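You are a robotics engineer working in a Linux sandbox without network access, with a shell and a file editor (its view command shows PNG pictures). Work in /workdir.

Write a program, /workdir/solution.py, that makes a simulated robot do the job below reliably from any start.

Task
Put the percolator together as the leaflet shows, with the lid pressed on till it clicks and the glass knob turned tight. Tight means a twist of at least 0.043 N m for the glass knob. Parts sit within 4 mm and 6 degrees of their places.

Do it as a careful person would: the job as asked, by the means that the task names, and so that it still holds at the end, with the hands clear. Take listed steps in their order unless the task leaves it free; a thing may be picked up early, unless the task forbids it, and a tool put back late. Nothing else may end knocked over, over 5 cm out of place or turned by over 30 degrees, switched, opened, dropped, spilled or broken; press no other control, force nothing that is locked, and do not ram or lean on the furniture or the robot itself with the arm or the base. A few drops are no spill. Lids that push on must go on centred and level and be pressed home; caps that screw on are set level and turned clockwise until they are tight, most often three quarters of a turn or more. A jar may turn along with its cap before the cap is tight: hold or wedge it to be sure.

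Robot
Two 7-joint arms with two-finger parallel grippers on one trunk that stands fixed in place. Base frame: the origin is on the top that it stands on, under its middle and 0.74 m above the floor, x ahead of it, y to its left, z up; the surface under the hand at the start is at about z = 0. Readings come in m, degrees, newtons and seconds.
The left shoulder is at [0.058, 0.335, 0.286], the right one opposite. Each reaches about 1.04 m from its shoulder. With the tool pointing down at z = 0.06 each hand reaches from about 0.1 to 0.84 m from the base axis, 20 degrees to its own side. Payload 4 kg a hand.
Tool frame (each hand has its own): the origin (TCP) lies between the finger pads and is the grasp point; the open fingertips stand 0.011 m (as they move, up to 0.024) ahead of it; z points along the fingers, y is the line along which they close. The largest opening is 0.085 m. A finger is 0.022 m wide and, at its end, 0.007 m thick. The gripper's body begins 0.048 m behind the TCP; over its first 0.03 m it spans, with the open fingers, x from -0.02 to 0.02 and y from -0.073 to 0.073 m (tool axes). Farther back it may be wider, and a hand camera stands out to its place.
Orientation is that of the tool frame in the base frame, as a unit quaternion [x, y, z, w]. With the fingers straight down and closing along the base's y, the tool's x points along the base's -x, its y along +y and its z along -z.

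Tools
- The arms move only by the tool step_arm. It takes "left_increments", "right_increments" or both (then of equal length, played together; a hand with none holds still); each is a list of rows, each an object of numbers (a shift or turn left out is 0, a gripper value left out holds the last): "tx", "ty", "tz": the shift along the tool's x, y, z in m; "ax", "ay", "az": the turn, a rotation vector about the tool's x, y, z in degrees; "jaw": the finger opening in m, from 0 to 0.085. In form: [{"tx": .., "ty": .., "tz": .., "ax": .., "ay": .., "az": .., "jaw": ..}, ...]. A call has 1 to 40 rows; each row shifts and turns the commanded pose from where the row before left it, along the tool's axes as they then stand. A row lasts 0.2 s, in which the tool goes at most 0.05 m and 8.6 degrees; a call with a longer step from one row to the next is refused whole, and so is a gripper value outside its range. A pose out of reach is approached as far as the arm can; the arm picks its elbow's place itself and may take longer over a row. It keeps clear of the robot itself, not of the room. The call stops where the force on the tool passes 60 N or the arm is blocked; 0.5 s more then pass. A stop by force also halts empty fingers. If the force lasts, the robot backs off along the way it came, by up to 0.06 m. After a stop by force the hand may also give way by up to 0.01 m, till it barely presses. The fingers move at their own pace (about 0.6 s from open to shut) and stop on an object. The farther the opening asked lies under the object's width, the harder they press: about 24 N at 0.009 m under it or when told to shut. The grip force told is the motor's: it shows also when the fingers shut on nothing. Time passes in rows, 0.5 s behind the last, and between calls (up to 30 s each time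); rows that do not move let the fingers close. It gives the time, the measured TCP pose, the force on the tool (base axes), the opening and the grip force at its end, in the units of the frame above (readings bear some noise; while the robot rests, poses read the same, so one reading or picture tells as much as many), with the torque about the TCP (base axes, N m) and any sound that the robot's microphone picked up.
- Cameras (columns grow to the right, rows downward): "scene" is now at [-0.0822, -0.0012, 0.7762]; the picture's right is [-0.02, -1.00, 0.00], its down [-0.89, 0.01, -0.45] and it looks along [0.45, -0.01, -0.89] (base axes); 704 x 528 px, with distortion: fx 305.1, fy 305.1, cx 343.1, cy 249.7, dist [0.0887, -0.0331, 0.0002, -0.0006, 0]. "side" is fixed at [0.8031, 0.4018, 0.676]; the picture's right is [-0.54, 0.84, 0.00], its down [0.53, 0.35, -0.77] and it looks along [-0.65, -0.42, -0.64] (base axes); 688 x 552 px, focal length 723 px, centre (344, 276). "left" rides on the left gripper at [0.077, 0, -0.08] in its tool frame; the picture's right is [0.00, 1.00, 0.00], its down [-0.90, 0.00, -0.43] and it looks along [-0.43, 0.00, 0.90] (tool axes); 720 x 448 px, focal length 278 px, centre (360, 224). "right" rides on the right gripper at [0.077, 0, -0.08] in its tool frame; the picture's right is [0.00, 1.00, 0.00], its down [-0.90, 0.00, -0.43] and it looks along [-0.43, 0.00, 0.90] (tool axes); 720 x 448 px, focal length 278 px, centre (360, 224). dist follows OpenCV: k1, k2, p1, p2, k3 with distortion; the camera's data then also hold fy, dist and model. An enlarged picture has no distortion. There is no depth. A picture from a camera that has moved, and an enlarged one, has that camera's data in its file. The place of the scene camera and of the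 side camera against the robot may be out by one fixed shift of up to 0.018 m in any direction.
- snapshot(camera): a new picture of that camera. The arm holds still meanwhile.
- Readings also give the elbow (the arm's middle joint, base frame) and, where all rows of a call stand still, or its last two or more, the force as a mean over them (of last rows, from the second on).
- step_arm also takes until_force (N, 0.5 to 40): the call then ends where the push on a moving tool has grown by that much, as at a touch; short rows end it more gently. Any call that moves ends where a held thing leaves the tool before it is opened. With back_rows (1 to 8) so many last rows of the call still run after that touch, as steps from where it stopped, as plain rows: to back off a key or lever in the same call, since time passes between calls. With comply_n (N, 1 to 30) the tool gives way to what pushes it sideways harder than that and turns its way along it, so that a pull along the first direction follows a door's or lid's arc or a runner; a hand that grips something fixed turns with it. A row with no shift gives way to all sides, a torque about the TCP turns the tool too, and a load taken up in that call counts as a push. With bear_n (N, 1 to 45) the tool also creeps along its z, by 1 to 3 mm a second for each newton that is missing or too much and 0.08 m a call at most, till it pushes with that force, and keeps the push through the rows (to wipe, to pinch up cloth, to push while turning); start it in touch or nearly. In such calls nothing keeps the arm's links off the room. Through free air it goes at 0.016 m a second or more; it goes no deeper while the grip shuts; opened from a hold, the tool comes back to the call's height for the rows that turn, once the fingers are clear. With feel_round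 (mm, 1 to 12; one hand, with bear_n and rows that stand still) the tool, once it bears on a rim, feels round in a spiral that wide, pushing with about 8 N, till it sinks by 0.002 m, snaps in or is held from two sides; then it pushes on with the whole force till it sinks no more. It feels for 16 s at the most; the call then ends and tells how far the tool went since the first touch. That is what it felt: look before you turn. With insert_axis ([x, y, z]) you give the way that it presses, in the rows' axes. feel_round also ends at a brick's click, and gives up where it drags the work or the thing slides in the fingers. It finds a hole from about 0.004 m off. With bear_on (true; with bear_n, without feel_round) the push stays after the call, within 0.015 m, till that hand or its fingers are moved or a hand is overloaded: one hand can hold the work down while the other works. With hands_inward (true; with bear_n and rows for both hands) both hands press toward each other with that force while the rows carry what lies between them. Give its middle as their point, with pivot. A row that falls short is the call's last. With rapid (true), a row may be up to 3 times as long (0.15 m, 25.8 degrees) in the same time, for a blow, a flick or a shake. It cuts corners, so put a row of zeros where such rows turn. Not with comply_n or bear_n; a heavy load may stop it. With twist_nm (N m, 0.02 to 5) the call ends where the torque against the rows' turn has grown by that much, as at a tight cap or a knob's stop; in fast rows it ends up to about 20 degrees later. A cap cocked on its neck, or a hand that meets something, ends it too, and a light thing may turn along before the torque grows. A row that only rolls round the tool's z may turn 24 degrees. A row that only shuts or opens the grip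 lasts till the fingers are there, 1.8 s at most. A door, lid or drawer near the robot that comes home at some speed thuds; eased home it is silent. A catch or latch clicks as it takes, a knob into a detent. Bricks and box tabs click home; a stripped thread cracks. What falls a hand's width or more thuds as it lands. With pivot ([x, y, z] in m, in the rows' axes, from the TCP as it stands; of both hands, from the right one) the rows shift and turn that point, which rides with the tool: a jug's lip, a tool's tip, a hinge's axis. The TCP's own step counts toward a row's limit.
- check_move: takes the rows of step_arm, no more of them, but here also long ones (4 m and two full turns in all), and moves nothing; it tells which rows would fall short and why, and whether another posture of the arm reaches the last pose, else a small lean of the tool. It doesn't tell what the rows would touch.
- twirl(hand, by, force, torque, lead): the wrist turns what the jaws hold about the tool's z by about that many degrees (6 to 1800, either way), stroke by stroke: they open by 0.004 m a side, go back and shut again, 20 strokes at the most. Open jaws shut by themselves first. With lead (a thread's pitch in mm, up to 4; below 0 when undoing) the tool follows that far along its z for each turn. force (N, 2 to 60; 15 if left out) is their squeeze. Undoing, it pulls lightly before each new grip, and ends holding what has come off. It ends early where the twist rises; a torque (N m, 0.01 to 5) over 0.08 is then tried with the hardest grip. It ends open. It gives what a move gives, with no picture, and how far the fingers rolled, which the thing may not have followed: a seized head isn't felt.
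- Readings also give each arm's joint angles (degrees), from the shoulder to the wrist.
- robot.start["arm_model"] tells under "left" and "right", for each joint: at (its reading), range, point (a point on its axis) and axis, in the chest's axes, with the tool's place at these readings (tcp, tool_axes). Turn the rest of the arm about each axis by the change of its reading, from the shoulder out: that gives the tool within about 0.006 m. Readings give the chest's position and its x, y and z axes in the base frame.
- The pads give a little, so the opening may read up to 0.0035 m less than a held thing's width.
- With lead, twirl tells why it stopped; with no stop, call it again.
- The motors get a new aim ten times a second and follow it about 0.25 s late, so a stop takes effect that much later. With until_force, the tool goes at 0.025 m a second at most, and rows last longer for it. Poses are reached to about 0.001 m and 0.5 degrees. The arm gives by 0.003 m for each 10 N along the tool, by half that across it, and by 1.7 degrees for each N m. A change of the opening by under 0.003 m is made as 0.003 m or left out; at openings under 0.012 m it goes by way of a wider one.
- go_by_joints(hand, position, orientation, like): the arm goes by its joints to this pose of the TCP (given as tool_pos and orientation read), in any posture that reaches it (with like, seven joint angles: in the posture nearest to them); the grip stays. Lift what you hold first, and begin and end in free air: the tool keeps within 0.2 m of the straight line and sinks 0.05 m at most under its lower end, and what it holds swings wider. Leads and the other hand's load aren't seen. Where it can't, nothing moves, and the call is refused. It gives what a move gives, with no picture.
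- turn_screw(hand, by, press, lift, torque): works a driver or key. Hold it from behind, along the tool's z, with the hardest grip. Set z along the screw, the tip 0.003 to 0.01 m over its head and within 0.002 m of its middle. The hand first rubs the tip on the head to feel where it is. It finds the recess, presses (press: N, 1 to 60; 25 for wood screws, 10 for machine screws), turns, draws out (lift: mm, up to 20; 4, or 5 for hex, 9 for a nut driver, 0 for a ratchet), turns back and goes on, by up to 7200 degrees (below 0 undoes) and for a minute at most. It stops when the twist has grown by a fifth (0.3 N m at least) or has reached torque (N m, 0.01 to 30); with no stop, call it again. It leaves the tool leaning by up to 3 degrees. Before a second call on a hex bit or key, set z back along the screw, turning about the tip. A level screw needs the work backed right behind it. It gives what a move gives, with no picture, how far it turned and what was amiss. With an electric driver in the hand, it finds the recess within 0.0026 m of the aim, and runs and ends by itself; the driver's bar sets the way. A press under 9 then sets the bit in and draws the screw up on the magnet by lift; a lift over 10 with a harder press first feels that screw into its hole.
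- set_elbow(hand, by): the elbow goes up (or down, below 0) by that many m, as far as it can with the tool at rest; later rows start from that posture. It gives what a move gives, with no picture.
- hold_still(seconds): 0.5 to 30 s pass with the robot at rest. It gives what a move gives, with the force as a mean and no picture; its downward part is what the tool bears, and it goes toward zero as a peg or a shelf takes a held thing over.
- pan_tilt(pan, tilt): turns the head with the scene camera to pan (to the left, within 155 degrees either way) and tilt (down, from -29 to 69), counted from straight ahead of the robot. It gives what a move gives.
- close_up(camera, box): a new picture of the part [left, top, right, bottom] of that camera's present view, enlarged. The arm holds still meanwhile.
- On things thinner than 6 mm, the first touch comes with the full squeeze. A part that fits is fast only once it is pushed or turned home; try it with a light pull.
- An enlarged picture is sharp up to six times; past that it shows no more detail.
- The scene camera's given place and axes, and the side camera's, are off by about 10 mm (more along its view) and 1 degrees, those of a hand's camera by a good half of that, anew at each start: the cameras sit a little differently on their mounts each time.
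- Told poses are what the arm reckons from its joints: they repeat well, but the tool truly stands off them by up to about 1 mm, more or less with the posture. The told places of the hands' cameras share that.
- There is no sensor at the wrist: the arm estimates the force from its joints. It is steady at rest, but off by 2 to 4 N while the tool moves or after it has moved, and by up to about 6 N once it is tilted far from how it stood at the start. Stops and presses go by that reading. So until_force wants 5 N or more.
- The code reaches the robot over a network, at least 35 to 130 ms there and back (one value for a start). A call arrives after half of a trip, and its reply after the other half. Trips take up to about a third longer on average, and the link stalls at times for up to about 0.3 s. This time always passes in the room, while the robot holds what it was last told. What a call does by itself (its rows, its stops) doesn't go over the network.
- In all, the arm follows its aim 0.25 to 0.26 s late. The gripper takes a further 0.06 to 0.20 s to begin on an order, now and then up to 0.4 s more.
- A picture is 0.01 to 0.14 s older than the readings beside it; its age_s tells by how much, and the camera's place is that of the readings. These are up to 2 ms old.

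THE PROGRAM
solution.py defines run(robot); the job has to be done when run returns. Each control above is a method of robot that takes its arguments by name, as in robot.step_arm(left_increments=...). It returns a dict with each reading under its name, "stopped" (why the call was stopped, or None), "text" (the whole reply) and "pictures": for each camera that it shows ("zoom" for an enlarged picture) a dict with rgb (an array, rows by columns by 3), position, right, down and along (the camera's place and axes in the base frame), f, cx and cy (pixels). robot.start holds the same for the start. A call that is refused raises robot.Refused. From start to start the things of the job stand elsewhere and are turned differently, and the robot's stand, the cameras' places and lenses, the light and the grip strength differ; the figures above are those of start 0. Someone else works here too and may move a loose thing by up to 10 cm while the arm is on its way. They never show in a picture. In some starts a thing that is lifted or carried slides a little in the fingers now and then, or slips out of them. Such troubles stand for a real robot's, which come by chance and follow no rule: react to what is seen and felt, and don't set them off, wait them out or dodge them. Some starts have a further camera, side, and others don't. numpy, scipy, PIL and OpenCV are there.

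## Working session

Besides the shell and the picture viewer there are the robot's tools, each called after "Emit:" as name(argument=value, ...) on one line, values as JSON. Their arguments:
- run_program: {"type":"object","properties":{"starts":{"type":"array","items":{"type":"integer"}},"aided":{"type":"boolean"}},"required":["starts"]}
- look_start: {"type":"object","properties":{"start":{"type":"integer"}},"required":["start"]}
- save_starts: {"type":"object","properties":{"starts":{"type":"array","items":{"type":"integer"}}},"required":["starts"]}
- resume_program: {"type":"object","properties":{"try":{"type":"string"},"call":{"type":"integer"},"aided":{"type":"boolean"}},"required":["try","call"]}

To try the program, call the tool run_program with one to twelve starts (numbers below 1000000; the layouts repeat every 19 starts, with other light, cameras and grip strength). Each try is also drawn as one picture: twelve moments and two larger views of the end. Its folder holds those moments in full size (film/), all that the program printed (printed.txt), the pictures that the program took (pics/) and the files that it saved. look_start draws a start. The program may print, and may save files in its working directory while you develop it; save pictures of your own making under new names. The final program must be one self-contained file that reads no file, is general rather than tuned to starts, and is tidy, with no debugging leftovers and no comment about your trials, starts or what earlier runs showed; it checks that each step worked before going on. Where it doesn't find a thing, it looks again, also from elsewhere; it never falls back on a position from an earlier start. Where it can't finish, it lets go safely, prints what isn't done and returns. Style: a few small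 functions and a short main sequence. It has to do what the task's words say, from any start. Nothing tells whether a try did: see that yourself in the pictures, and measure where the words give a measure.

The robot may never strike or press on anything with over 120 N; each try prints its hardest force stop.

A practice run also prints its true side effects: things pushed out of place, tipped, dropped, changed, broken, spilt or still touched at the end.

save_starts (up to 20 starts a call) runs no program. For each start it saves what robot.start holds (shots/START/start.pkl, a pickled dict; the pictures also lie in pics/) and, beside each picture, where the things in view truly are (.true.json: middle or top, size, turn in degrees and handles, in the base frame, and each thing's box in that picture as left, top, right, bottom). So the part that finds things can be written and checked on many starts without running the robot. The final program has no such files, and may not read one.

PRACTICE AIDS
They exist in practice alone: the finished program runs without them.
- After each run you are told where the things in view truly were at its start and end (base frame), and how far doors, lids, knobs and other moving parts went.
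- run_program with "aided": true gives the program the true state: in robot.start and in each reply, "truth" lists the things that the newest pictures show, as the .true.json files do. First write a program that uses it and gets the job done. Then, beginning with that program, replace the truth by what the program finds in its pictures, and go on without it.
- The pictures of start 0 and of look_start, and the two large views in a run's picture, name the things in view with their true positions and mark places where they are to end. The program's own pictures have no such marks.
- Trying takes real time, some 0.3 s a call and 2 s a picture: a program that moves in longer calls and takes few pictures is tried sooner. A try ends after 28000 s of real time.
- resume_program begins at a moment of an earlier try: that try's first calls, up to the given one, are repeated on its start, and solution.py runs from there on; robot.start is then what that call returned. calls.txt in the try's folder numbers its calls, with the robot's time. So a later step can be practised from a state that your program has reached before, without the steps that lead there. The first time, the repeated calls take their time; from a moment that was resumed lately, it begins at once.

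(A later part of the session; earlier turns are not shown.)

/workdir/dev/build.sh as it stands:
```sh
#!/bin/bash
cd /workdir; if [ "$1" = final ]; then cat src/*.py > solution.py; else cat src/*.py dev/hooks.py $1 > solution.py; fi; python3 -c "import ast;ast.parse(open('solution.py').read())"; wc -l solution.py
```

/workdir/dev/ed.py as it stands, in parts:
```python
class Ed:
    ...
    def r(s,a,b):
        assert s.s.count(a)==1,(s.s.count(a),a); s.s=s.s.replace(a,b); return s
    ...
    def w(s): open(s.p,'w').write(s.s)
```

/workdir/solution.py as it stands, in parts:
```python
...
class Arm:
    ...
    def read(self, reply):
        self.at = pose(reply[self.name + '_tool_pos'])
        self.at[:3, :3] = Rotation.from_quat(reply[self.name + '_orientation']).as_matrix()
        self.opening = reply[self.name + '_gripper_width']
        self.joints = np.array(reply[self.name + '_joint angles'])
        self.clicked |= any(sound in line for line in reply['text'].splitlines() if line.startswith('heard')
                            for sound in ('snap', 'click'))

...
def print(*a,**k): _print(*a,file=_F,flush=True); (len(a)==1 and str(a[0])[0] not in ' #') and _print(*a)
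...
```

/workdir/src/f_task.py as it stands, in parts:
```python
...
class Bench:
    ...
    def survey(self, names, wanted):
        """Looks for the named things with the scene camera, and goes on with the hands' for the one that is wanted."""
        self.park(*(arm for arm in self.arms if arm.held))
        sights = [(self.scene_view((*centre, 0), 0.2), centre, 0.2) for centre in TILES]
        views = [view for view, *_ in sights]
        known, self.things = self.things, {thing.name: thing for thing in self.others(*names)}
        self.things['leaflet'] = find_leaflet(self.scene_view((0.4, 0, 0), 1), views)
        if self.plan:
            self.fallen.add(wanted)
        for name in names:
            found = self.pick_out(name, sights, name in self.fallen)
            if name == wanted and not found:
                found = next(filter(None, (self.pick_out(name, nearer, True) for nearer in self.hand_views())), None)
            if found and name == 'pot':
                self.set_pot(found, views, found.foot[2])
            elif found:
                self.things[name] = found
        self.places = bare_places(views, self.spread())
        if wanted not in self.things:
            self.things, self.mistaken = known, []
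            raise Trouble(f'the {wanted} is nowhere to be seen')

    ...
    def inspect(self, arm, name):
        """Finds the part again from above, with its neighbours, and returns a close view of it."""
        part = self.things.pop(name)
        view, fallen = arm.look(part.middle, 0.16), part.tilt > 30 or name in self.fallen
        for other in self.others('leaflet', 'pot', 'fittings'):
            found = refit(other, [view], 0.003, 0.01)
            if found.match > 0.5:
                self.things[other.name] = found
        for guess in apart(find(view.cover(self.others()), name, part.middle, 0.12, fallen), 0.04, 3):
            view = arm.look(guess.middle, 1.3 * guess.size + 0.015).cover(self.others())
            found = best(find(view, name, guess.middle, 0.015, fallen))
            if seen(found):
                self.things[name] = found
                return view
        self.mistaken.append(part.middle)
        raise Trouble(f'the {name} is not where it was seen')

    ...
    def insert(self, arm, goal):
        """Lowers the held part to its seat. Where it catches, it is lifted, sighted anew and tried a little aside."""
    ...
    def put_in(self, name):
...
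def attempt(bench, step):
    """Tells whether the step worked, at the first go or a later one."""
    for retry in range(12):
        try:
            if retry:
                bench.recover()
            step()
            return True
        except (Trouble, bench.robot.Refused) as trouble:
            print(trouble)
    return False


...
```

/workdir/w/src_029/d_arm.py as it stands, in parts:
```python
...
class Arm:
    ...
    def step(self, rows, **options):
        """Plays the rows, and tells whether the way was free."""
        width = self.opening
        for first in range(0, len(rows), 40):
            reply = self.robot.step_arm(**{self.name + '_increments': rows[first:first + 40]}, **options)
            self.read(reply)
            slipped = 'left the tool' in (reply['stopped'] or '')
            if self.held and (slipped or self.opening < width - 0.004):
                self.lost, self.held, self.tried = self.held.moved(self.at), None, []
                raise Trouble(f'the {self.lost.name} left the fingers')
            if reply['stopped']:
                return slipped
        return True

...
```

View /workdir/runs/030_start108/film.png

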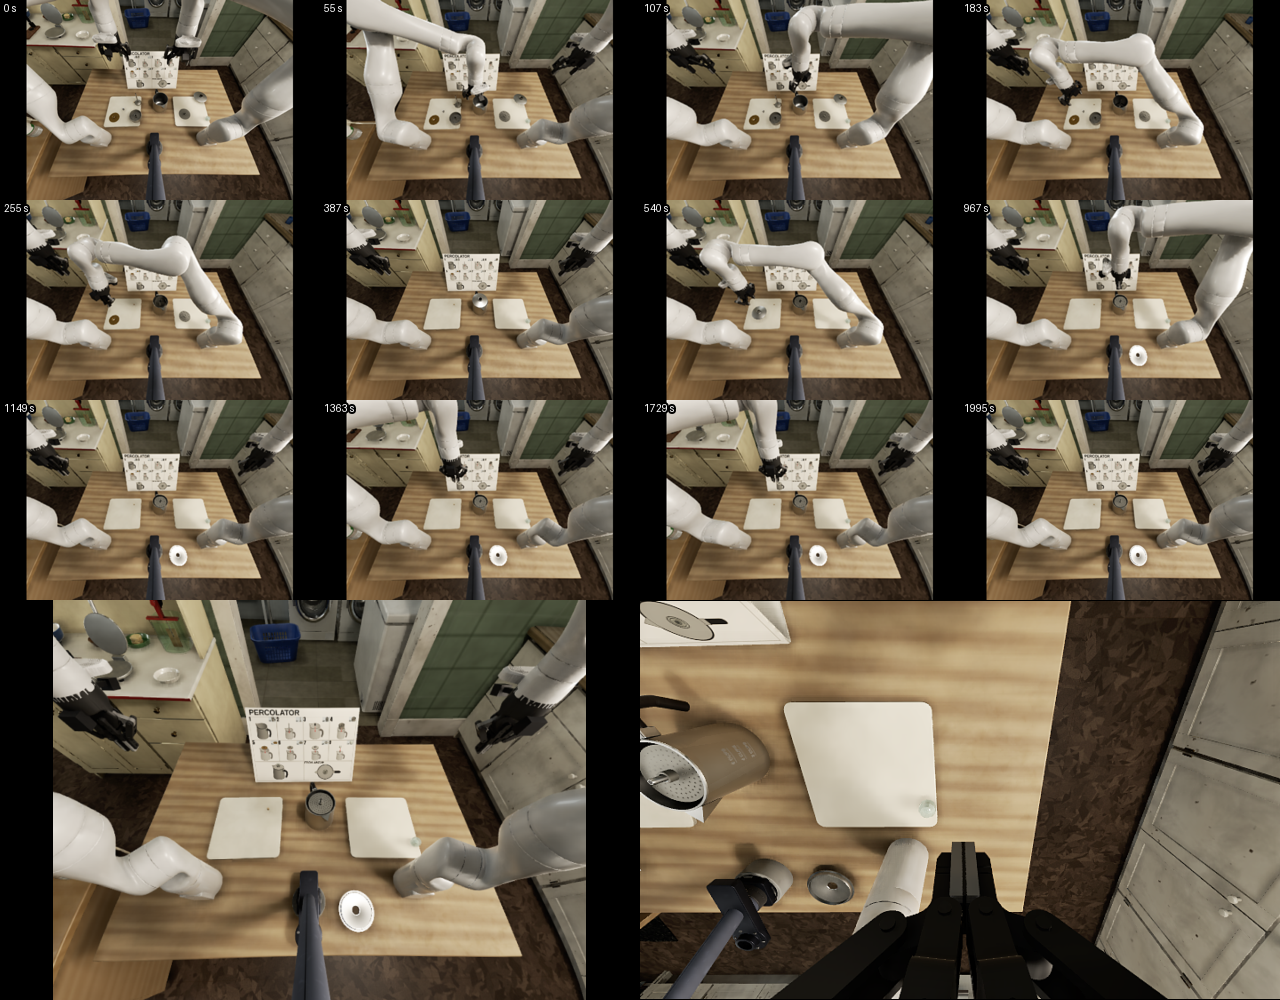

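```bash
cd /workdir && for d in runs/0[12]*_start*; do n=$(grep -c "left the fingers" $d/printed.txt 2>/dev/null); echo "$(basename $d) | $(grep -v '^$' $d/printed.txt | grep -v '^calls' | sed 's/the //; s/ is / /; s/left the fingers/SLIP/; s/not where it was seen/nw/; s/nowhere to be seen/NOWHERE/; s/The percolator together./OK/' | uniq -c | sed 's/^ *1 //; s/^ *//' | tr '\n' ';' | cut -c1-170)"; done | grep -v "^01[0-5]"
```

```text
016_start4 | ## prepare () call 0 t 0 pic 0;survey[7] ;leaflet m0.92 [583.6, -60.1, 22.7] t0.4;pot m0.00 [299.9, -46.0, 11.9] t0.0 err[-4.3, -5.6, 11.4] tt0;fittings m0.64 [299.9, -46
017_start4 | spring has moved;5 filter does not go in;Not done: put in filter, put in the spreader, put in the lid, press the lid home, put in the knob, turn the knob tight;
018_start1 | filter SLIP;lid SLIP;5 no hand can take knob as it lies;Not done: put in knob, turn the knob tight;
018_start2 | 2 spring does not go in;spring not seen in its place;spring nw;no hand can take spring as it lies;Not done: put in spring, put in the basket, put in the filter, put in th
018_start3 | OK;
018_start4 | basket SLIP;fingers met something beside the basket;knob has moved;2 knob not seen in its place;OK;
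019_start0 | 2 right arm fell short;filter SLIP;2 no hand can take filter as it lies;Not done: put in filter, put in the spreader, put in the lid, press the lid home, put in the knob,
019_start1 | fingers missed the filter;knob nw;4 knob NOWHERE;Not done: put in knob, turn the knob tight;
019_start10 | 2 views of the pot do not agree;5 stem does not go in;Not done: put in stem, put in the spring, put in the basket, put in the filter, put in the spreader, put in the lid,
019_start13 | OK;
019_start2 | lid SLIP;OK;
019_start3 | OK;
019_start6 | spreader nw;OK;
019_start7 | lid SLIP;OK;
020_start10 | t: 250.1;left_tool_pos: [0.3318, 0.039, 0.2725];left_orientation: [0.966, -0.26, -0.002, 0.0];left_ft_force: [-2.6, -0.6, 1.3];left_moment: [0.16, -0.2, -0.02];left_gripp
021_start10 | 
022_start0 | fingers missed the filter;2 knob not sure to be tight;OK;
022_start1 | fingers missed the basket;OK;
022_start10 | spring has moved;knob nw;knob NOWHERE;knob nw;knob NOWHERE;2 knob nw;knob NOWHERE;fingers missed the knob;Not done: put in knob, turn the knob tight;
022_start11 | spring SLIP;OK;
022_start12 | OK;
022_start5 | spring SLIP;2 spring nw;spring NOWHERE;2 spring nw;spring NOWHERE;spring nw;Not done: put in spring, put in the basket, put in the filter, put in the spreader, put in the
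022_start8 | 2 lid not seen in its place;OK;
022_start9 | OK;
023_start10 | 2 fingers met something beside the spring;OK;
023_start13 | OK;
023_start14 | filter has moved;OK;
023_start15 | OK;
023_start16 | OK;
023_start17 | 4 fingers met something beside the spring;OK;
023_start18 | spring has moved;OK;
023_start5 | OK;
023_start6 | views of the pot do not agree;basket SLIP;spreader nw;OK;
024_start41 | OK;
024_start42 | OK;
024_start43 | OK;
024_start44 | 
024_start45 | right arm fell short;OK;
024_start46 | 
024_start47 | 
024_start48 | 
024_start49 | 
024_start50 | OK;
024_start51 | right arm fell short;OK;
024_start55 | OK;
025_start59 | TEST: dropped spring;TEST: dropped basket;11 right arm fell short;Not done: put in basket, put in the filter, put in the spreader, put in the lid, press the lid home, put
025_start60 | TEST: dropped stem;TEST: dropped filter;OK;
025_start61 | TEST: dropped spring;TEST: dropped basket;11 no hand can take basket as it lies;Not done: put in basket, put in the filter, put in the spreader, put in the lid, press the
025_start62 | TEST: dropped stem;stem nw;no hand can take stem as it lies;stem has moved;stem nw;no hand can take stem as it lies;2 stem nw;stem has moved;3 stem nw;Not done: put in st
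025_start64 | TEST: dropped stem;TEST: dropped filter;OK;
025_start65 | TEST: dropped spring;TEST: dropped basket;basket nw;10 no hand can take basket as it lies;Not done: put in basket, put in the filter, put in the spreader, put in the lid,
025_start66 | TEST: dropped stem;no hand can take stem as it lies;3 stem nw;stem NOWHERE;4 stem nw;stem NOWHERE;stem has moved;Not done: put in stem, put in the spring, put in the bask
025_start71 | fingers missed the spring;TEST: dropped spring;spring SLIP;TEST: dropped basket;basket SLIP;TEST: dropped spreader;TEST: dropped knob;OK;
026_start59 | TEST: dropped spring;basket has moved;TEST: dropped basket;10 no hand can take basket as it lies;Not done: put in basket, put in the filter, put in the spreader, put in t
026_start62 | TEST: dropped stem;stem nw;fingers missed the stem;stem nw;TEST: dropped knob;OK;
026_start63 | 12 views of the pot do not agree;Not done: find pot and its parts, put in the stem, put in the spring, put in the basket, put in the filter, put in the spreader, put in t
026_start66 | TEST: dropped stem;no hand can take stem as it lies;stem nw;no hand can take stem as it lies;stem NOWHERE;TEST: dropped knob;OK;
026_start69 | TEST: dropped spring;fingers missed the spring;basket SLIP;OK;
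026_start70 | TEST: dropped stem;no hand can take stem as it lies;stem nw;right arm fell short;TEST: dropped knob;no hand can take knob as it lies;knob NOWHERE;no hand can take knob as
026_start74 | TEST: dropped stem;stem nw;2 lid SLIP;TEST: dropped knob;knob nw;knob SLIP;OK;
026_start78 | views of the pot do not agree;TEST: dropped stem;stem nw;filter SLIP;TEST: dropped knob;knob nw;knob NOWHERE;knob nw;knob NOWHERE;knob nw;knob NOWHERE;knob nw;knob NOWHER
027_start63 | stem SLIP;stem nw;no hand can take stem as it lies;stem NOWHERE;stem nw;no hand can take stem as it lies;stem nw;stem NOWHERE;stem nw;stem NOWHERE;2 stem nw;Not done: put
027_start78 | lid SLIP;OK;
027_start82 | stem SLIP;spreader nw;lid SLIP;OK;
027_start83 | OK;
027_start84 | OK;
027_start85 | OK;
027_start86 | OK;
027_start87 | OK;
028_start100 | OK;
028_start101 | fingers missed the spring;basket SLIP;2 right arm fell short;OK;
028_start102 | OK;
028_start103 | stem SLIP;stem nw;OK;
028_start104 | stem SLIP;OK;
028_start105 | OK;
028_start106 | spreader has moved;OK;
028_start63 | stem SLIP;left arm met something;3 no hand can take knob as it lies;knob NOWHERE;2 no hand can take knob as it lies;knob nw;knob NOWHERE;OK;
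029_start107 | OK;
029_start108 | 2 lid SLIP;12 lid does not click;Not done: press lid home, put in the knob, turn the knob tight;
029_start109 | OK;
029_start110 | spring has moved;basket SLIP;OK;
029_start111 | OK;
029_start112 | OK;
029_start120 | OK;
029_start139 | knob does not go in;knob SLIP;knob not seen in its place;9 knob NOWHERE;Not done: put in knob, turn the knob tight;
```

```bash
cd /workdir && for d in runs/02[2-9]*_start*; do grep -B3 -A5 "left the fingers" $d/dev.txt 2>/dev/null | grep -E "grip|NOTE|left the f|inspect|in_place|sight" | cut -c1-130 | sed "s/^/$(basename $d) /" ; done | head -130
```

```text
022_start11    [89] NOTE ['stopped in row 4 (left hand): the force on the tool changed by as much as was asked; the c']
022_start11  grip[38] spring m0.43 [373.9, 116.0, 7.7] t0.0 err[-1.1, -0.0, -0.4] tt0 w 0.0144 off [0.5, 0.1, 4.2]
022_start11    [92] NOTE ['heard: thud', 'stopped in row 5 (left hand): the held thing left the tool; the commanded pose is now the ']
022_start11 the spring left the fingers
022_start11  in_place[41] NO rel [0.3, -1.6, -4.4] ev [0.1, 0.01] spring m0.35 [333.5, -83.0, 43.6] t0.7 err[-78.5, -90.9, 45.4] tt90
022_start5  grip[38] spring m0.53 [328.5, 205.4, 7.7] t0.0 err[-1.5, 0.4, -0.5] tt0 w 0.0144 off [0.3, 0.3, -0.1]
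022_start5    [92] NOTE ['heard: thud', 'stopped in row 7 (left hand): the held thing left the tool; the commanded pose is now the ']
022_start5 the spring left the fingers
022_start5  in_place[41] NO rel [0.5, -0.7, -2.6] ev [0.04, -0.06] spring m0.34 [351.4, 51.7, 45.4] t1.6 err[29.3, -154.5, 39.2] tt90
023_start6  grip[60] basket m0.78 [309.1, -54.4, 8.5] t0.3 err[0.0, -1.3, 0.5] tt0 w 0.0137 off [0.0, -0.0, -0.1]
023_start6    [145] NOTE ['stopped in row 5 (right hand): the held thing left the tool; the commanded pose is now the']
023_start6 the basket left the fingers
023_start6  in_place[63] NO rel [4.1, 3.0, -1.7] ev [0.03, -0.01] basket m0.10 [496.6, 78.5, 64.3] t0.8 err[188.2, 130.6, 56.3] tt0
025_start71  grip[59] spring m0.45 [197.2, -4.4, 8.1] t90.0 err[0.6, 2.2, 1.1] tt90 w 0.0149 off [0.6, -0.1, 0.3]
025_start71    [171] NOTE ['heard: thud', 'stopped in row 5 (left hand): the held thing left the tool; the commanded pose is now the ']
025_start71 the spring left the fingers
025_start71  in_place[62] NO rel [0.2, 0.7, -1.6] ev [0.24, 0.28] spring m0.34 [321.6, -87.6, 46.4] t1.8 err[122.9, 37.4, 48.3] tt90
025_start71  grip[108] basket m0.80 [507.1, 214.9, -0.1] t0.0 err[-1.9, 0.9, -0.1] tt0 w 0.0135 off [0.5, 0.1, 0.2]
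025_start71    [351] NOTE ['stopped in row 5 (left hand): the held thing left the tool; the commanded pose is now the ']
025_start71 the basket left the fingers
025_start71  in_place[111] NO rel [2.0, -4.0, -0.9] ev [-0.01, -0.0] basket m0.08 [323.8, -92.5, 65.1] t0.5 err[-182.5, -308.4, 65.1] tt0
026_start69  grip[72] basket m0.76 [264.8, 180.9, 8.4] t0.3 err[0.7, -0.1, 0.4] tt0 w 0.0135 off [1.3, 0.3, 0.2]
026_start69    [265] NOTE ['stopped in row 5 (right hand): the held thing left the tool; the commanded pose is now the']
026_start69 the basket left the fingers
026_start69  inspect[74] basket m0.84 [265.5, 179.5, 8.1] t0.2 err[0.4, -0.6, 0.1] tt0
026_start74  grip[95] lid m0.93 [440.7, -289.2, 7.2] t8.5 err[-0.2, -0.2, 0.0] tt8 w 0.0304 off [0.1, -0.2, 0.4]
026_start74    [280] NOTE ['heard: thud', 'stopped in row 6 (right hand): the held thing left the tool; the commanded pose is now the']
026_start74 the lid left the fingers
026_start74  inspect[97] lid m0.71 [397.4, -172.8, 8.3] t0.4 err[-0.6, 0.3, 0.3] tt0
026_start74  inspect[99] lid m0.71 [397.5, -172.6, 8.3] t0.4 err[-0.4, 0.4, 0.3] tt0
026_start74  grip[100] lid m0.93 [397.6, -172.6, 8.5] t0.3 err[-0.3, 0.4, 0.5] tt0 w 0.0304 off [0.4, -0.5, 0.3]
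026_start74    [298] NOTE ['heard: thud', 'stopped in row 5 (right hand): the held thing left the tool; the commanded pose is now the']
026_start74 the lid left the fingers
026_start74  inspect[102] lid m0.72 [405.1, -197.9, 8.6] t0.4 err[-0.8, 0.1, 0.6] tt0
026_start74  grip[103] lid m0.91 [405.0, -198.2, 7.4] t0.2 err[-0.9, -0.2, -0.6] tt0 w 0.03 off [0.3, -0.3, 0.7]
026_start74  grip[150] knob m0.73 [348.9, -198.1, 7.7] t0.0 err[-1.1, -0.1, -0.7] tt0 w 0.0336 off [-0.0, 0.7, 0.0]
026_start74    [444] NOTE ['heard: thud', 'stopped in row 5 (left hand): the held thing left the tool; the commanded pose is now the ']
026_start74 the knob left the fingers
026_start74  inspect[152] knob m0.84 [346.2, -199.9, 5.1] t0.0 err[-0.8, 1.1, -3.3] tt0
026_start74  grip[153] knob m0.72 [346.8, -200.4, 7.7] t0.0 err[-0.2, 0.6, -0.7] tt0 w 0.0328 off [0.2, -0.3, 0.0]
026_start78  grip[98] filter m0.77 [274.9, 413.5, 7.9] t1.5 err[-0.1, -0.3, -0.1] tt0 w 0.022 off [-0.7, 0.5, 0.2]
026_start78    [274] NOTE ['heard: thud', 'stopped in row 7 (left hand): the held thing left the tool; the commanded pose is now the ']
026_start78 the filter left the fingers
026_start78  in_place[101] NO rel [3.6, 2.1, -2.3] ev [0.07, 0.16] filter m0.22 [277.7, 104.7, 67.7] t0.3 err[38.7, -91.3, 62.7] tt8
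027_start63  grip[32] stem m0.74 [210.4, 66.4, 7.8] t0.2 err[-0.5, 0.2, -0.2] tt0 w 0.0088 off [1.2, -0.0, -0.4]
027_start63    [66] NOTE ['heard: thud', 'stopped in row 6 (left hand): the held thing left the tool; the commanded pose is now the ']
027_start63 the stem left the fingers
027_start63  inspect[34] stem m0.38 [467.4, -25.7, 3.2] t0.5 err[253.8, -125.5, 55.2] tt103
027_start78  grip[75] lid m0.93 [389.8, -222.2, 9.3] t0.2 err[0.8, -0.2, 1.3] tt0 w 0.0299 off [0.1, 0.4, 0.8]
027_start78    [213] NOTE ['heard: thud', 'stopped in row 5 (right hand): the held thing left the tool; the commanded pose is now the']
027_start78 the lid left the fingers
027_start78  inspect[77] lid m0.72 [399.3, -206.8, 8.6] t0.2 err[0.2, 0.3, 0.6] tt0
027_start78  grip[78] lid m0.94 [399.3, -206.8, 8.4] t0.2 err[0.2, 0.2, 0.4] tt0 w 0.0299 off [0.4, -0.0, 0.3]
027_start82  check_grip[34] shift [-0.1, -0.6, 0.0] turn 0.3 stem m0.76 [491.8, 50.4, 152.4] t0.2 err[-0.2, 1.1, 1.4] tt0
027_start82  sight[34] [534.2, 25.0, 129.0] rel pot [-0.0, 0.0] m0.94 err[-0.8, 1.0, -0.5] tt0
027_start82    [73] NOTE ['stopped in row 20 (left hand): the held thing left the tool; the commanded pose is now the']
027_start82 the stem left the fingers
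027_start82  in_place[37] ok rel [-0.4, -0.4, 1.6] ev [0.67, 0.73] stem m0.71 [533.8, 24.4, 5.6] t0.2 err[0.1, 0.5, 1.6] tt0
027_start82  inspect[39] spring m0.70 [360.7, 59.4, 11.7] t0.0 err[-0.3, 0.4, 3.6] tt0
027_start82  grip[90] lid m0.79 [851.8, -68.5, 8.6] t0.8 err[-1.1, -0.3, 0.6] tt0 w 0.0304 off [-0.8, 0.0, -1.1]
027_start82    [241] NOTE ['stopped in row 4 (right hand): the held thing left the tool; the commanded pose is now the']
027_start82 the lid left the fingers
027_start82  inspect[92] lid m0.60 [852.9, -69.1, 8.3] t0.7 err[-1.0, -1.0, 0.3] tt0
027_start82  grip[93] lid m0.80 [853.3, -68.7, 8.5] t0.9 err[-0.6, -0.5, 0.5] tt0 w 0.0304 off [-1.3, -1.0, -2.0]
028_start101  grip[54] basket m0.77 [308.7, -52.4, 8.3] t0.2 err[-0.3, 0.5, 0.3] tt0 w 0.0133 off [-0.2, 0.4, -0.4]
028_start101    [141] NOTE ['stopped in row 4 (right hand): the held thing left the tool; the commanded pose is now the']
028_start101 the basket left the fingers
028_start101  inspect[56] basket m0.83 [307.7, -50.7, 7.6] t0.3 err[-0.4, 0.2, -0.4] tt0
028_start103  grip[32] stem m0.79 [409.7, 235.1, 10.4] t0.3 err[0.1, -0.0, 2.4] tt0 w 0.0089 off [0.2, 0.3, -0.1]
028_start103    [67] NOTE ['heard: thud', 'stopped in row 3 (left hand): the held thing left the tool; the commanded pose is now the ']
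028_start103 the stem left the fingers
028_start103  in_place[39] NO rel [0.3, 1.4, 4.1] ev [0.14, 0.14] stem m0.13 [321.6, -24.0, 8.1] t0.2 err[-123.2, -366.1, 0.1] tt0
028_start104  check_grip[34] shift [1.8, 0.8, 10.9] turn 1.0 stem m0.70 [315.1, -2.7, 141.8] t1.1 err[1.1, -0.3, 1.8] tt1
028_start104  sight[34] [341.0, -41.9, 129.0] rel pot [-0.0, 0.0] m0.96 err[0.7, 0.4, -0.5] tt0
028_start104    [72] NOTE ['heard: thud', 'stopped in row 9 (left hand): the held thing left the tool; the commanded pose is now the ']
028_start104 the stem left the fingers
028_start104  in_place[37] ok rel [0.4, 1.1, 1.2] ev [0.69, 0.63] stem m0.65 [341.4, -41.3, 5.2] t0.2 err[0.2, -0.4, 1.2] tt0
028_start104  inspect[39] spring m0.64 [305.6, 124.6, 9.9] t0.0 err[0.6, -0.4, 1.7] tt0
028_start63  check_grip[34] shift [-0.4, 0.1, -1.0] turn 0.1 stem m0.77 [491.3, 49.4, 155.5] t0.1 err[0.2, -0.7, 1.5] tt0
028_start63  sight[34] [534.7, 23.9, 129.0] rel pot [-0.0, 0.0] m0.95 err[-0.4, -1.1, -0.5] tt0
028_start63    [71] NOTE ['heard: thud']
028_start63 the stem left the fingers
028_start63    [72] NOTE ['stopped in row 1 (left hand): the held thing left the tool; the commanded pose is now the ']
028_start63  in_place[37] ok rel [-0.5, -0.4, 1.4] ev [0.68, 0.71] stem m0.67 [534.3, 23.4, 5.4] t0.1 err[0.4, -0.6, 1.4] tt0
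029_start108  grip[75] lid m0.94 [374.4, -376.7, 6.4] t7.1 err[-0.2, -0.6, 0.3] tt7 w 0.0296 off [0.1, -0.4, 0.1]
029_start108    [216] NOTE ['heard: thud', 'stopped in row 5 (right hand): the held thing left the tool; the commanded pose is now the']
029_start108 the lid left the fingers
029_start108    [217] NOTE ['stopped in row 1 (right hand): the held thing left the tool; the commanded pose is now the']
029_start108  inspect[77] lid m0.68 [375.9, -376.8, 6.0] t6.9 err[-0.7, -0.7, -0.1] tt7
029_start108  check_grip[80] shift [-0.8, 1.5, -0.3] turn 0.2 lid m0.82 [231.8, -78.0, 175.9] t0.2 err[-0.2, -1.1, 0.9] tt0
029_start108  sight[80] [293.6, -41.6, 146.0] rel pot [0.0, -0.0] m0.96 err[0.4, -0.5, -0.5] tt0
029_start108    [236] NOTE ['stopped in row 2 (right hand): the held thing left the tool; the commanded pose is now the']
029_start108 the lid left the fingers
029_start108  in_place[83] ok rel [1.2, 0.7, 5.0] ev [0.66, 0.46] lid m0.63 [296.8, -38.2, 127.0] t2.4 err[-0.4, -1.8, 1.0] tt8
029_start108  in_place[86] ok rel [0.9, 0.7, 4.6] ev [0.67, 0.47] lid m0.68 [296.5, -38.4, 126.6] t2.7 err[-0.8, -2.0, 0.6] tt8
029_start108  grip[86] lid m0.00 [296.2, -39.0, 122.0] t0.0 err[-0.8, -2.0, -4.0] tt8 w 0.0304 off [-0.6, 1.0, 2.0]
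029_start110  grip[54] basket m0.82 [236.8, 201.3, 9.5] t0.1 err[-0.2, 0.3, 1.5] tt0 w 0.0136 off [-0.2, 0.4, -0.4]
029_start110    [139] NOTE ['stopped in row 5 (right hand): the held thing left the tool; the commanded pose is now the']
029_start110 the basket left the fingers
029_start110  inspect[56] basket m0.81 [261.4, 181.3, 7.7] t0.1 err[-0.6, -0.6, -0.3] tt0
029_start110  grip[57] basket m0.82 [261.4, 181.6, 8.5] t0.1 err[-0.6, -0.3, 0.5] tt0 w 0.014 off [0.8, -0.2, 0.4]
029_start139  grip[110] knob m0.42 [601.0, -199.7, 3.7] t0.0 err[1.0, -0.7, 2.3] tt92 w 0.0333 off [-0.6, -0.3, 0.2]
029_start139    [374] NOTE ['heard: thud', 'stopped in row 5 (right hand): the held thing left the tool; the commanded pose is now the']
029_start139 the knob left the fingers
029_start139  inspect[112] knob m0.69 [591.8, -199.6, 26.4] t122.0 err[-1.3, -1.1, -0.9] tt123
029_start139  grip[113] knob m0.62 [592.4, -199.0, 27.5] t122.0 err[-0.7, -0.5, 0.3] tt123 w 0.0328 off [-0.1, 0.4, -0.3]
```

```bash
cd /workdir && python3 dev/mkresume.py 029_start139:426:right:knob && sed -i 's/range(12)/range(12)/' src/f_task.py && dev/build.sh dev/resume.py && sed -i 's/for retry in range(12)/for retry in range(5)/' solution.py && sed -n 424,428p runs/029_start139/calls.txt
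```

```text
1579 solution.py
424 702.8 s close_up
425 705.1 s step_arm
426 708.6 s step_arm
427 712.9 s step_arm
428 713.0 s close_up
```

Emit:
resume_program(try="029_start139", call=426, aided=true)

```text
start 139: the program ran to its end; ended at 964 s after 153 calls; force stops 0; side effects: none; picture: runs/031_start139/film.png
truly, at the start (base frame, m): percolator pot middle [0.526, 0.01, 0.065], turned -121.0 degrees; pump stem middle [0.211, 0.066, 0.079], turned -38.0 degrees; basket spring middle [0.361, 0.059, 0.017], turned -42.0 degrees; coffee basket middle [0.309, -0.053, 0.033], turned -13.0 degrees; filter disc middle [0.193, -0.095, 0.016], turned 0.0 degrees; spreader plate middle [0.715, -0.098, 0.015], turned 0.0 degrees; percolator lid middle [0.853, -0.068, 0.022], turned 41.0 degrees; glass knob middle [0.706, 0.161, 0.018], turned 33.0 degrees; percolator leaflet middle [0.504, 0.269, 0.133], turned 1.0 degrees; percolator parts board middle [0.255, -0.04, 0.01], turned 0.0 degrees
truly, at the end (base frame, m): percolator pot middle [0.524, 0.015, 0.065], turned -139.0 degrees; pump stem middle [0.539, 0.027, 0.075], turned -35.0 degrees; basket spring middle [0.539, 0.027, 0.057], turned -142.0 degrees; coffee basket middle [0.539, 0.028, 0.091], turned -25.0 degrees; filter disc middle [0.539, 0.028, 0.078], turned -67.0 degrees; spreader plate middle [0.539, 0.028, 0.123], turned -15.0 degrees; percolator lid middle [0.537, 0.026, 0.136], turned 37.0 degrees; glass knob middle [0.537, 0.026, 0.158], turned -152.0 degrees; percolator leaflet middle [0.499, 0.269, 0.133], turned 0.0 degrees
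The percolator is together.
```

```bash
cd /workdir && cut -c1-200 runs/031_start139/dev.txt | head -60
```

```text
## put_in ('knob',) call 0 t 0 pic 0
 in_place[2] NO rel [0.6, 0.0, 4.3] ev [0.37, 0.3] knob m0.33 [535.4, 24.8, 148.3] t0.6 err[1.2, -0.2, -0.1] tt90
 askew[5] knob m0.44 [518.7, 27.6, 164.7] t89.7 err[0.0, -0.1, 0.8] tt90 30s
 choose[5] right grasp [80.0, -0.0, -0.0] goal [600.0, -200.0, 31.0] [0.0, -0.0, 0.0] aside band 1
 grip[5] knob m0.00 [518.7, 27.6, 164.7] t89.7 err[0.0, -0.1, 0.8] tt90 w 0.0308 off [-0.3, -0.2, 0.2]
   [20] NOTE ['stopped in row 8 (right hand): the force on the tool changed by as much as was asked; the ']
 lower[5] off [0.5, -0.5, 12.1] foot 20.4 F [0.9, 1.0, 2.1]
 choose[5] right grasp [90.0, 61.0, 0.0] goal [538.0, 18.0, 174.0] [-60.0, -30.0, -0.0] into pot band 0
 inspect[7] knob m0.67 [601.2, -186.5, 17.5] t90.0 err[0.2, -1.1, 0.5] tt92
 choose[7] right grasp [90.0, 60.0, 0.0] goal [538.0, 18.0, 174.0] [-60.0, -30.0, -0.0] into pot band 0
 grip[8] knob m0.57 [601.1, -186.8, 16.5] t90.0 err[0.1, -1.4, -0.5] tt92 w 0.0328 off [0.4, -0.9, -0.4]
 check_grip[10] shift [-0.3, 0.5, 1.0] turn 1.1 knob m0.60 [508.6, 67.7, 173.3] t0.9 err[-0.5, 1.0, 0.9] tt1
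 sight[10] [535.1, 25.2, 150.0] rel pot [-0.1, 0.1] m0.76 err[-0.1, -0.7, -0.5] tt0
 lower[10] off [1.0, 0.2, 4.3] foot 146.3 F [1.2, 0.3, 7.1]
 in_place[13] ok rel [0.7, 0.1, 2.9] ev [0.61, 0.73] knob m0.73 [536.6, 24.3, 146.9] t0.3 err[-0.5, -0.6, 1.5] tt0
## tighten_knob () call 52 t 827 pic 14
 follow_pot[14] moved 0.0005919303819730557 yaw -121.8 m0.60 true [-122.0, 55.0, -134.0] z 0.2301 Mz -0.08
 in_place[16] ok rel [0.2, 0.7, 2.2] ev [0.65, 0.75] knob m0.75 [536.0, 24.3, 146.2] t0.4 err[-1.1, -0.6, 0.8] tt0
 grip[16] knob m0.00 [535.9, 24.4, 144.0] t0.0 err[-1.1, -0.6, -1.4] tt0 w 0.0336 off [-0.1, -0.3, 0.3]
 follow_pot[18] moved 0.0002546230356774375 yaw -123.2 m0.62 true [-122.0, 55.0, -134.0] z 0.1791 Mz 0.2
 follow_pot[20] moved 0.0004968459764504185 yaw -121.6 m0.70 true [-122.0, 55.0, -152.0] z 0.1785 Mz 0.11
 follow_pot[22] moved 0.0002394674937348523 yaw -123.0 m0.62 true [-122.0, 55.0, -170.0] z 0.1783 Mz -0.01
 follow_pot[24] moved 0.0004095912883520862 yaw -121.8 m0.66 true [-122.0, 55.0, 172.0] z 0.1781 Mz 0.18
 follow_pot[26] moved 0.0003213849822202047 yaw -122.9 m0.69 true [-122.0, 55.0, 153.0] z 0.1780 Mz -0.02
 follow_pot[28] moved 0.00017694774127845837 yaw -122.6 m0.75 true [-122.0, 55.0, 135.0] z 0.1780 Mz 0.04
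 follow_pot[30] moved 0.0004634356279938024 yaw -122.6 m0.68 true [-122.0, 55.0, 118.0] z 0.1779 Mz 0.04
 follow_pot[32] moved 9.144258377823655e-05 yaw -122.2 m0.74 true [-122.0, 55.0, 100.0] z 0.1777 Mz -0.08
 follow_pot[34] moved 0.0002802183551230272 yaw -122.2 m0.72 true [-122.0, 55.0, 82.0] z 0.1776 Mz 0.03
 grip[34] knob m0.00 [535.9, 24.4, 144.0] t0.0 err[-1.1, -0.6, -0.4] tt0 w 0.0336 off [0.2, -0.2, 0.5]
 follow_pot[36] moved 0.0008692823459502051 yaw -121.9 m0.73 true [-122.0, 55.0, 64.0] z 0.1791 Mz 0.14
 follow_pot[38] moved 0.0004782890928373363 yaw -121.5 m0.58 true [-122.0, 55.0, 46.0] z 0.1789 Mz 0.11
 follow_pot[40] moved 0.00033357837938883676 yaw -122.9 m0.60 true [-122.0, 55.0, 27.0] z 0.1788 Mz -0.03
 follow_pot[42] moved 0.0001922244387868369 yaw -123.1 m0.71 true [-122.0, 55.0, 10.0] z 0.1789 Mz 0.03
 follow_pot[44] moved 0.0002769536038976608 yaw -122.9 m0.76 true [-123.0, 55.0, -8.0] z 0.1788 Mz 0.02
 follow_pot[46] moved 9.570313064445934e-05 yaw -122.3 m0.73 true [-123.0, 55.0, -26.0] z 0.1786 Mz 0.0
 follow_pot[48] moved 0.00013054240515200487 yaw -122.6 m0.72 true [-123.0, 55.0, -44.0] z 0.1785 Mz -0.08
 follow_pot[50] moved 0.00017083921337430647 yaw -122.6 m0.72 true [-123.0, 55.0, -62.0] z 0.1783 Mz 0.16
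 grip[50] knob m0.00 [535.9, 24.4, 144.0] t0.0 err[-1.1, -0.6, 0.6] tt0 w 0.0333 off [0.2, 0.1, -0.0]
 follow_pot[52] moved 0.0010226814990133284 yaw -122.4 m0.70 true [-123.0, 55.0, -81.0] z 0.1785 Mz 0.07
 follow_pot[54] moved 0.0005128531380161259 yaw -122.3 m0.70 true [-123.0, 55.0, -98.0] z 0.1784 Mz 0.22
 follow_pot[56] moved 0.00016813733222124127 yaw -122.3 m0.69 true [-123.0, 55.0, -116.0] z 0.1783 Mz 0.22
 follow_pot[58] moved 0.00033073660141018813 yaw -123.2 m0.71 true [-123.0, 55.0, -134.0] z 0.1781 Mz 0.16
 follow_pot[60] moved 0.0008393603063690547 yaw -138.7 m0.79 true [-139.0, 37.0, -152.0] z 0.1780 Mz 0.15
 follow_pot[61] moved 0.00022098756271161652 yaw -138.6 m0.51 true [-139.0, 37.0, -152.0] z 0.2295 Mz 0.05
 in_place[63] ok rel [0.3, 0.0, -0.5] ev [0.6, 0.67] knob m0.70 [537.0, 26.0, 143.5] t0.2 err[-0.0, -0.0, 1.1] tt0
 follow_pot[65] moved 0.0007099924823991899 yaw -139.0 m0.69 true [-139.0, 37.0, -152.0] z 0.2299 Mz 0.02
The percolator is together.
   JOINTS [  2.  -4.  24.  98.   2.  85.  22. -40.  -3. -47.  40. -42.  48. -70.] [  2.  -4.  25.  98.   2.  85.  22.  48.  77.  24.  98.  21.  95. 121.]
calls 149 t 964.2
```

View /workdir/runs/031_start139/film.png

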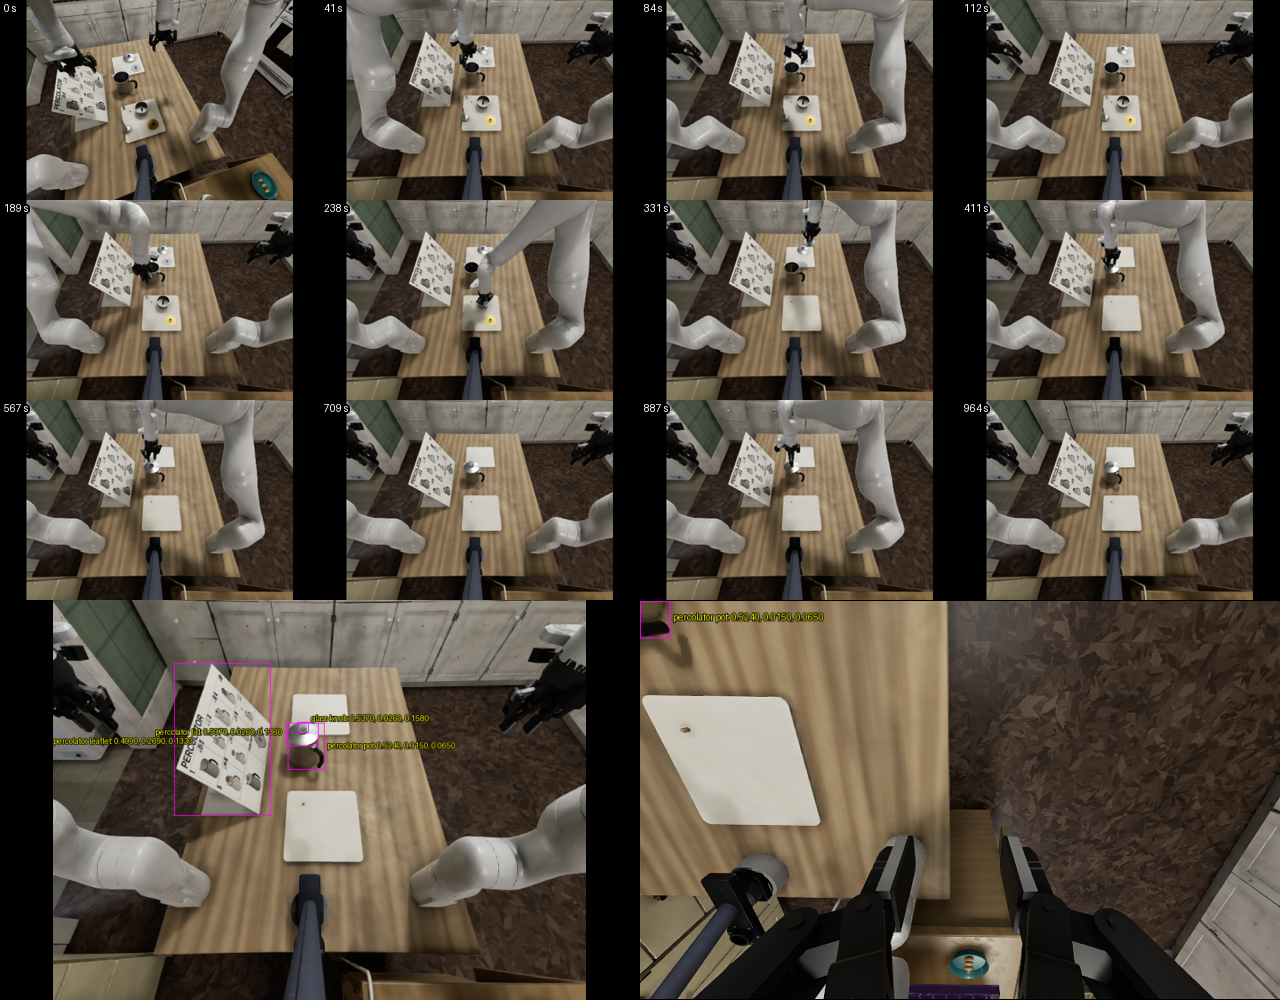

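```bash
cd /workdir && dev/build.sh final && awk 'length>120{print FILENAME": "FNR": "length}' src/*.py; python3 -m pyflakes solution.py 2>&1 | head; python3 - <<'E'
import ast,re
s=open('/workdir/solution.py').read(); t=ast.parse(s)
names=[n.name for n in ast.walk(t) if isinstance(n,(ast.FunctionDef,ast.ClassDef))]+[x.id for n in t.body if isinstance(n,ast.Assign) for tg in n.targets for x in ast.walk(tg) if isinstance(x,ast.Name)]
print([n for n in names if len(re.findall(r'\b'+n+r'\b',s))<2])
print(sorted([(n.end_lineno-n.lineno+1,n.name) for n in ast.walk(t) if isinstance(n,ast.FunctionDef)])[-8:])
E
sed -n '/def take_out/,/^def attempt/p' solution.py | head -70; grep -n "#" solution.py | cut -c1-170
```

```text
1466 solution.py
python3.13: No module named pyflakes
[]
[(18, 'tighten_knob'), (20, 'outline'), (21, 'silhouettes'), (21, 'survey'), (22, 'sight'), (27, 'calibrate'), (27, 'pick'), (46, 'fit')]
    def take_out(self, name):
        """Sets the part down on the table, if it is seen lying askew in or on the pot."""
        if name == 'lid' and self.clicked():
            return
        views = self.look_in(self.plan.arm, name, max(Thing(name).size + 0.012, 0.055))
        part = find_askew(views, self.seat(name), self.stack())
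        if seen(part) and (plan := self.choose(part, ('aside', 'righted'))):
            self.plan, arm = plan, plan.arm
            arm.tried.append(plan.grasp)
            arm.jaw(gape(plan.band))
            self.travel(arm, raised(plan.grasp, 0.045))
            self.grip(arm, plan.part, plan.band, plan.grasp)
            self.set_down(arm, plan.goal)
            self.fallen.add(name)
            self.park()

    def put_in(self, name):
        self.done = [other for other in self.done if other != name]
        taken = name not in self.things and self.plan and self.plan.part.name == name
        if not (taken and self.in_place(self.plan.arm, name)):
            if taken:
                self.take_out(name)
            if name not in self.things:
                self.survey(self.loose(), name)
            self.bring(name)
            if not self.in_place(self.plan.arm, name):
                raise Trouble(f'the {name} is not seen in its place')
        self.done.append(name)
        self.mistaken = []
        for arm in self.arms:
            arm.tried = []

    def regrip(self, name, turn):
        """Grips the topmost part from straight above, the hand turned by so much from its middle position."""
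        top = self.seat(name).top
        arm = min(self.arms, key=lambda arm: arm.strain(tool_pose(top, heading(top - arm.shoulder)))
                  + (arm is not self.plan.arm))
        part = self.in_place(arm, name)
        if not part:
            raise Trouble(f'the {name} is not seen in its place')
        part = Thing(name, pose((*part.middle[:2], self.seat(name).foot[2]), heading(part.foot - arm.shoulder) + turn))
        band = BANDS[name][0]
        arm.jaw(gape(band))
        self.travel(arm, raised(grasp_on(part, band, 0), 0.04))
        self.grip(arm, part, band, grasp_on(part, band, 0))
        arm.held = None
        return arm, part, band

    def press_lid(self):
        """Puts the lid on and presses it home. If it doesn't click, it is taken off for another go."""
        self.put_in('lid')
        arm = self.regrip('lid', 0)[0]
        for force in (30, 45, 45):
            arm.step([{}] * 12, bear_n=force)
            if self.clicked():
                return self.let_go(arm)
        self.let_go(arm)
        self.take_out(self.done.pop())
        raise Trouble('the lid does not click')

    def pot_facing(self, arm):
        """How the pot is turned. The hand on the knob hides its one side from either camera, so both are asked."""
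        top = self.things['pot'].top
        self.follow_pot(arm.look(top, 0.12), 0.01, self.scene_view(top, 0.12).cover([Hand(arm.at, arm.opening)]))
        return self.facing()

    def tighten_knob(self):
        """Turns the knob till the pot, pressed onto the table, turns along. That takes well over the twist asked."""
        arm, knob, band = self.regrip('knob', 72)
        grasp, before = grasp_on(knob, band, 0), self.pot_facing(arm)
19:# ---------------------------------------------------------------- shapes
21:# Half sections as (radius, height) in mm, counterclockwise.
35:# Chains of lines in mm, each with its radius: the pot's spout and handle, and the leaflet's sheet, which faces its -x.
41:# The tilts at which a part can lie on the table.
229:# ---------------------------------------------------------------- seeing
231:FAINT = 1.5e-4  # squared contrast at which an edge counts half
232:STRONG = 2e-3  # the same for edges as strong as those of bright wire
233:ROUGH = 1e-4  # how far a thing's radius may differ from its shape's
482:    half = span / (int(span / (0.1 * view.eye[2])) + 1)  # Within a cell this small, the outline hardly changes.
544:        # The knob looks much alike from all sides. From close by, its edges are left to tell its heading.
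582:    # A rest that accounts for fewer edges counts less.
637:# ---------------------------------------------------------------- arms
641:REACH = 0.71  # from the shoulder to the wrist
642:CRUISE = 0.22  # height of the tool over the table when it goes about
643:AT_HOME = [-23, -3, 0, 98, 0, 85, 23]  # the joint angles of a parked arm
704:        self.held = None  # the part in the fingers, in the tool's frame
705:        self.lost = None  # a part that has slipped out of them, where it did so
706:        self.tried = []  # grasps and goals that have not got the present part in
726:        low = wrist[2] < -0.02  # Then the elbow swings out to the side, where other furniture may stand.
844:# ---------------------------------------------------------------- planning
846:# Each part is centred on what it goes onto, its foot ends at the seat, and it may come to rest that much short of it.
857:# A part is gripped on a band of this width, at this height over its foot and this far behind the fingertips.
858:# It goes into the pot by its first band. The others (those with a roll are end to end) serve when it has fallen over.
869:TIPPED = {'basket': [40], 'filter': [70]}  # tilts from which a part drops onto its foot by itself
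870:LEANS = (-41, 71)  # the leans of the hand that are considered
871:BOARD = 0.008  # the thickness of the boards on which the parts are laid out
872:ONWARD, ASIDE = ('into pot', 'righted'), ('aside',)  # the aims with which a part may be taken
1020:# ---------------------------------------------------------------- the job
1022:TILES = list(product((0.28, 0.68), (0.33, 0, -0.33)))  # the middles of the scene camera's close-ups
1031:        self.things = {}  # where each thing on the table was last seen
1032:        self.done = []  # the parts that are in the pot
1033:        self.fallen = set()  # the parts that have gone astray, and so may lie in any way
1034:        self.places = []  # where a part could be set down
1035:        self.mistaken = []  # places where a closer look did not bear out a match
1036:        self.drift = np.zeros(3)  # the error of the scene camera's place
1071:    # ------------------------------------------------------------ looking
1141:            yaw = heading(pot.foot - arm.shoulder) + turn + np.random.uniform(-10, 10)  # A second go gets other views.
1241:        play = 1.7 if name == 'lid' and not self.clicked() else 1  # Till it is pressed home, the lid rides on the rim.
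1244:    # ------------------------------------------------------------ handling
1315:            # The basket's long tube takes the stem along, back to the middle of the pot.
```

```bash
cd /workdir && python3 - <<'E'
import sys; sys.path.insert(0,'dev')
from ed import Ed
Ed('src/f_task.py').r('''    def put_in(self, name):
''','''    def put_in(self, name):
        """Gets the part into its place. One that has been taken up before may be there already, or lie askew."""
''').w()
E
dev/build.sh final && cp solution.py w/final_a.py
```

```text
1467 solution.py
```

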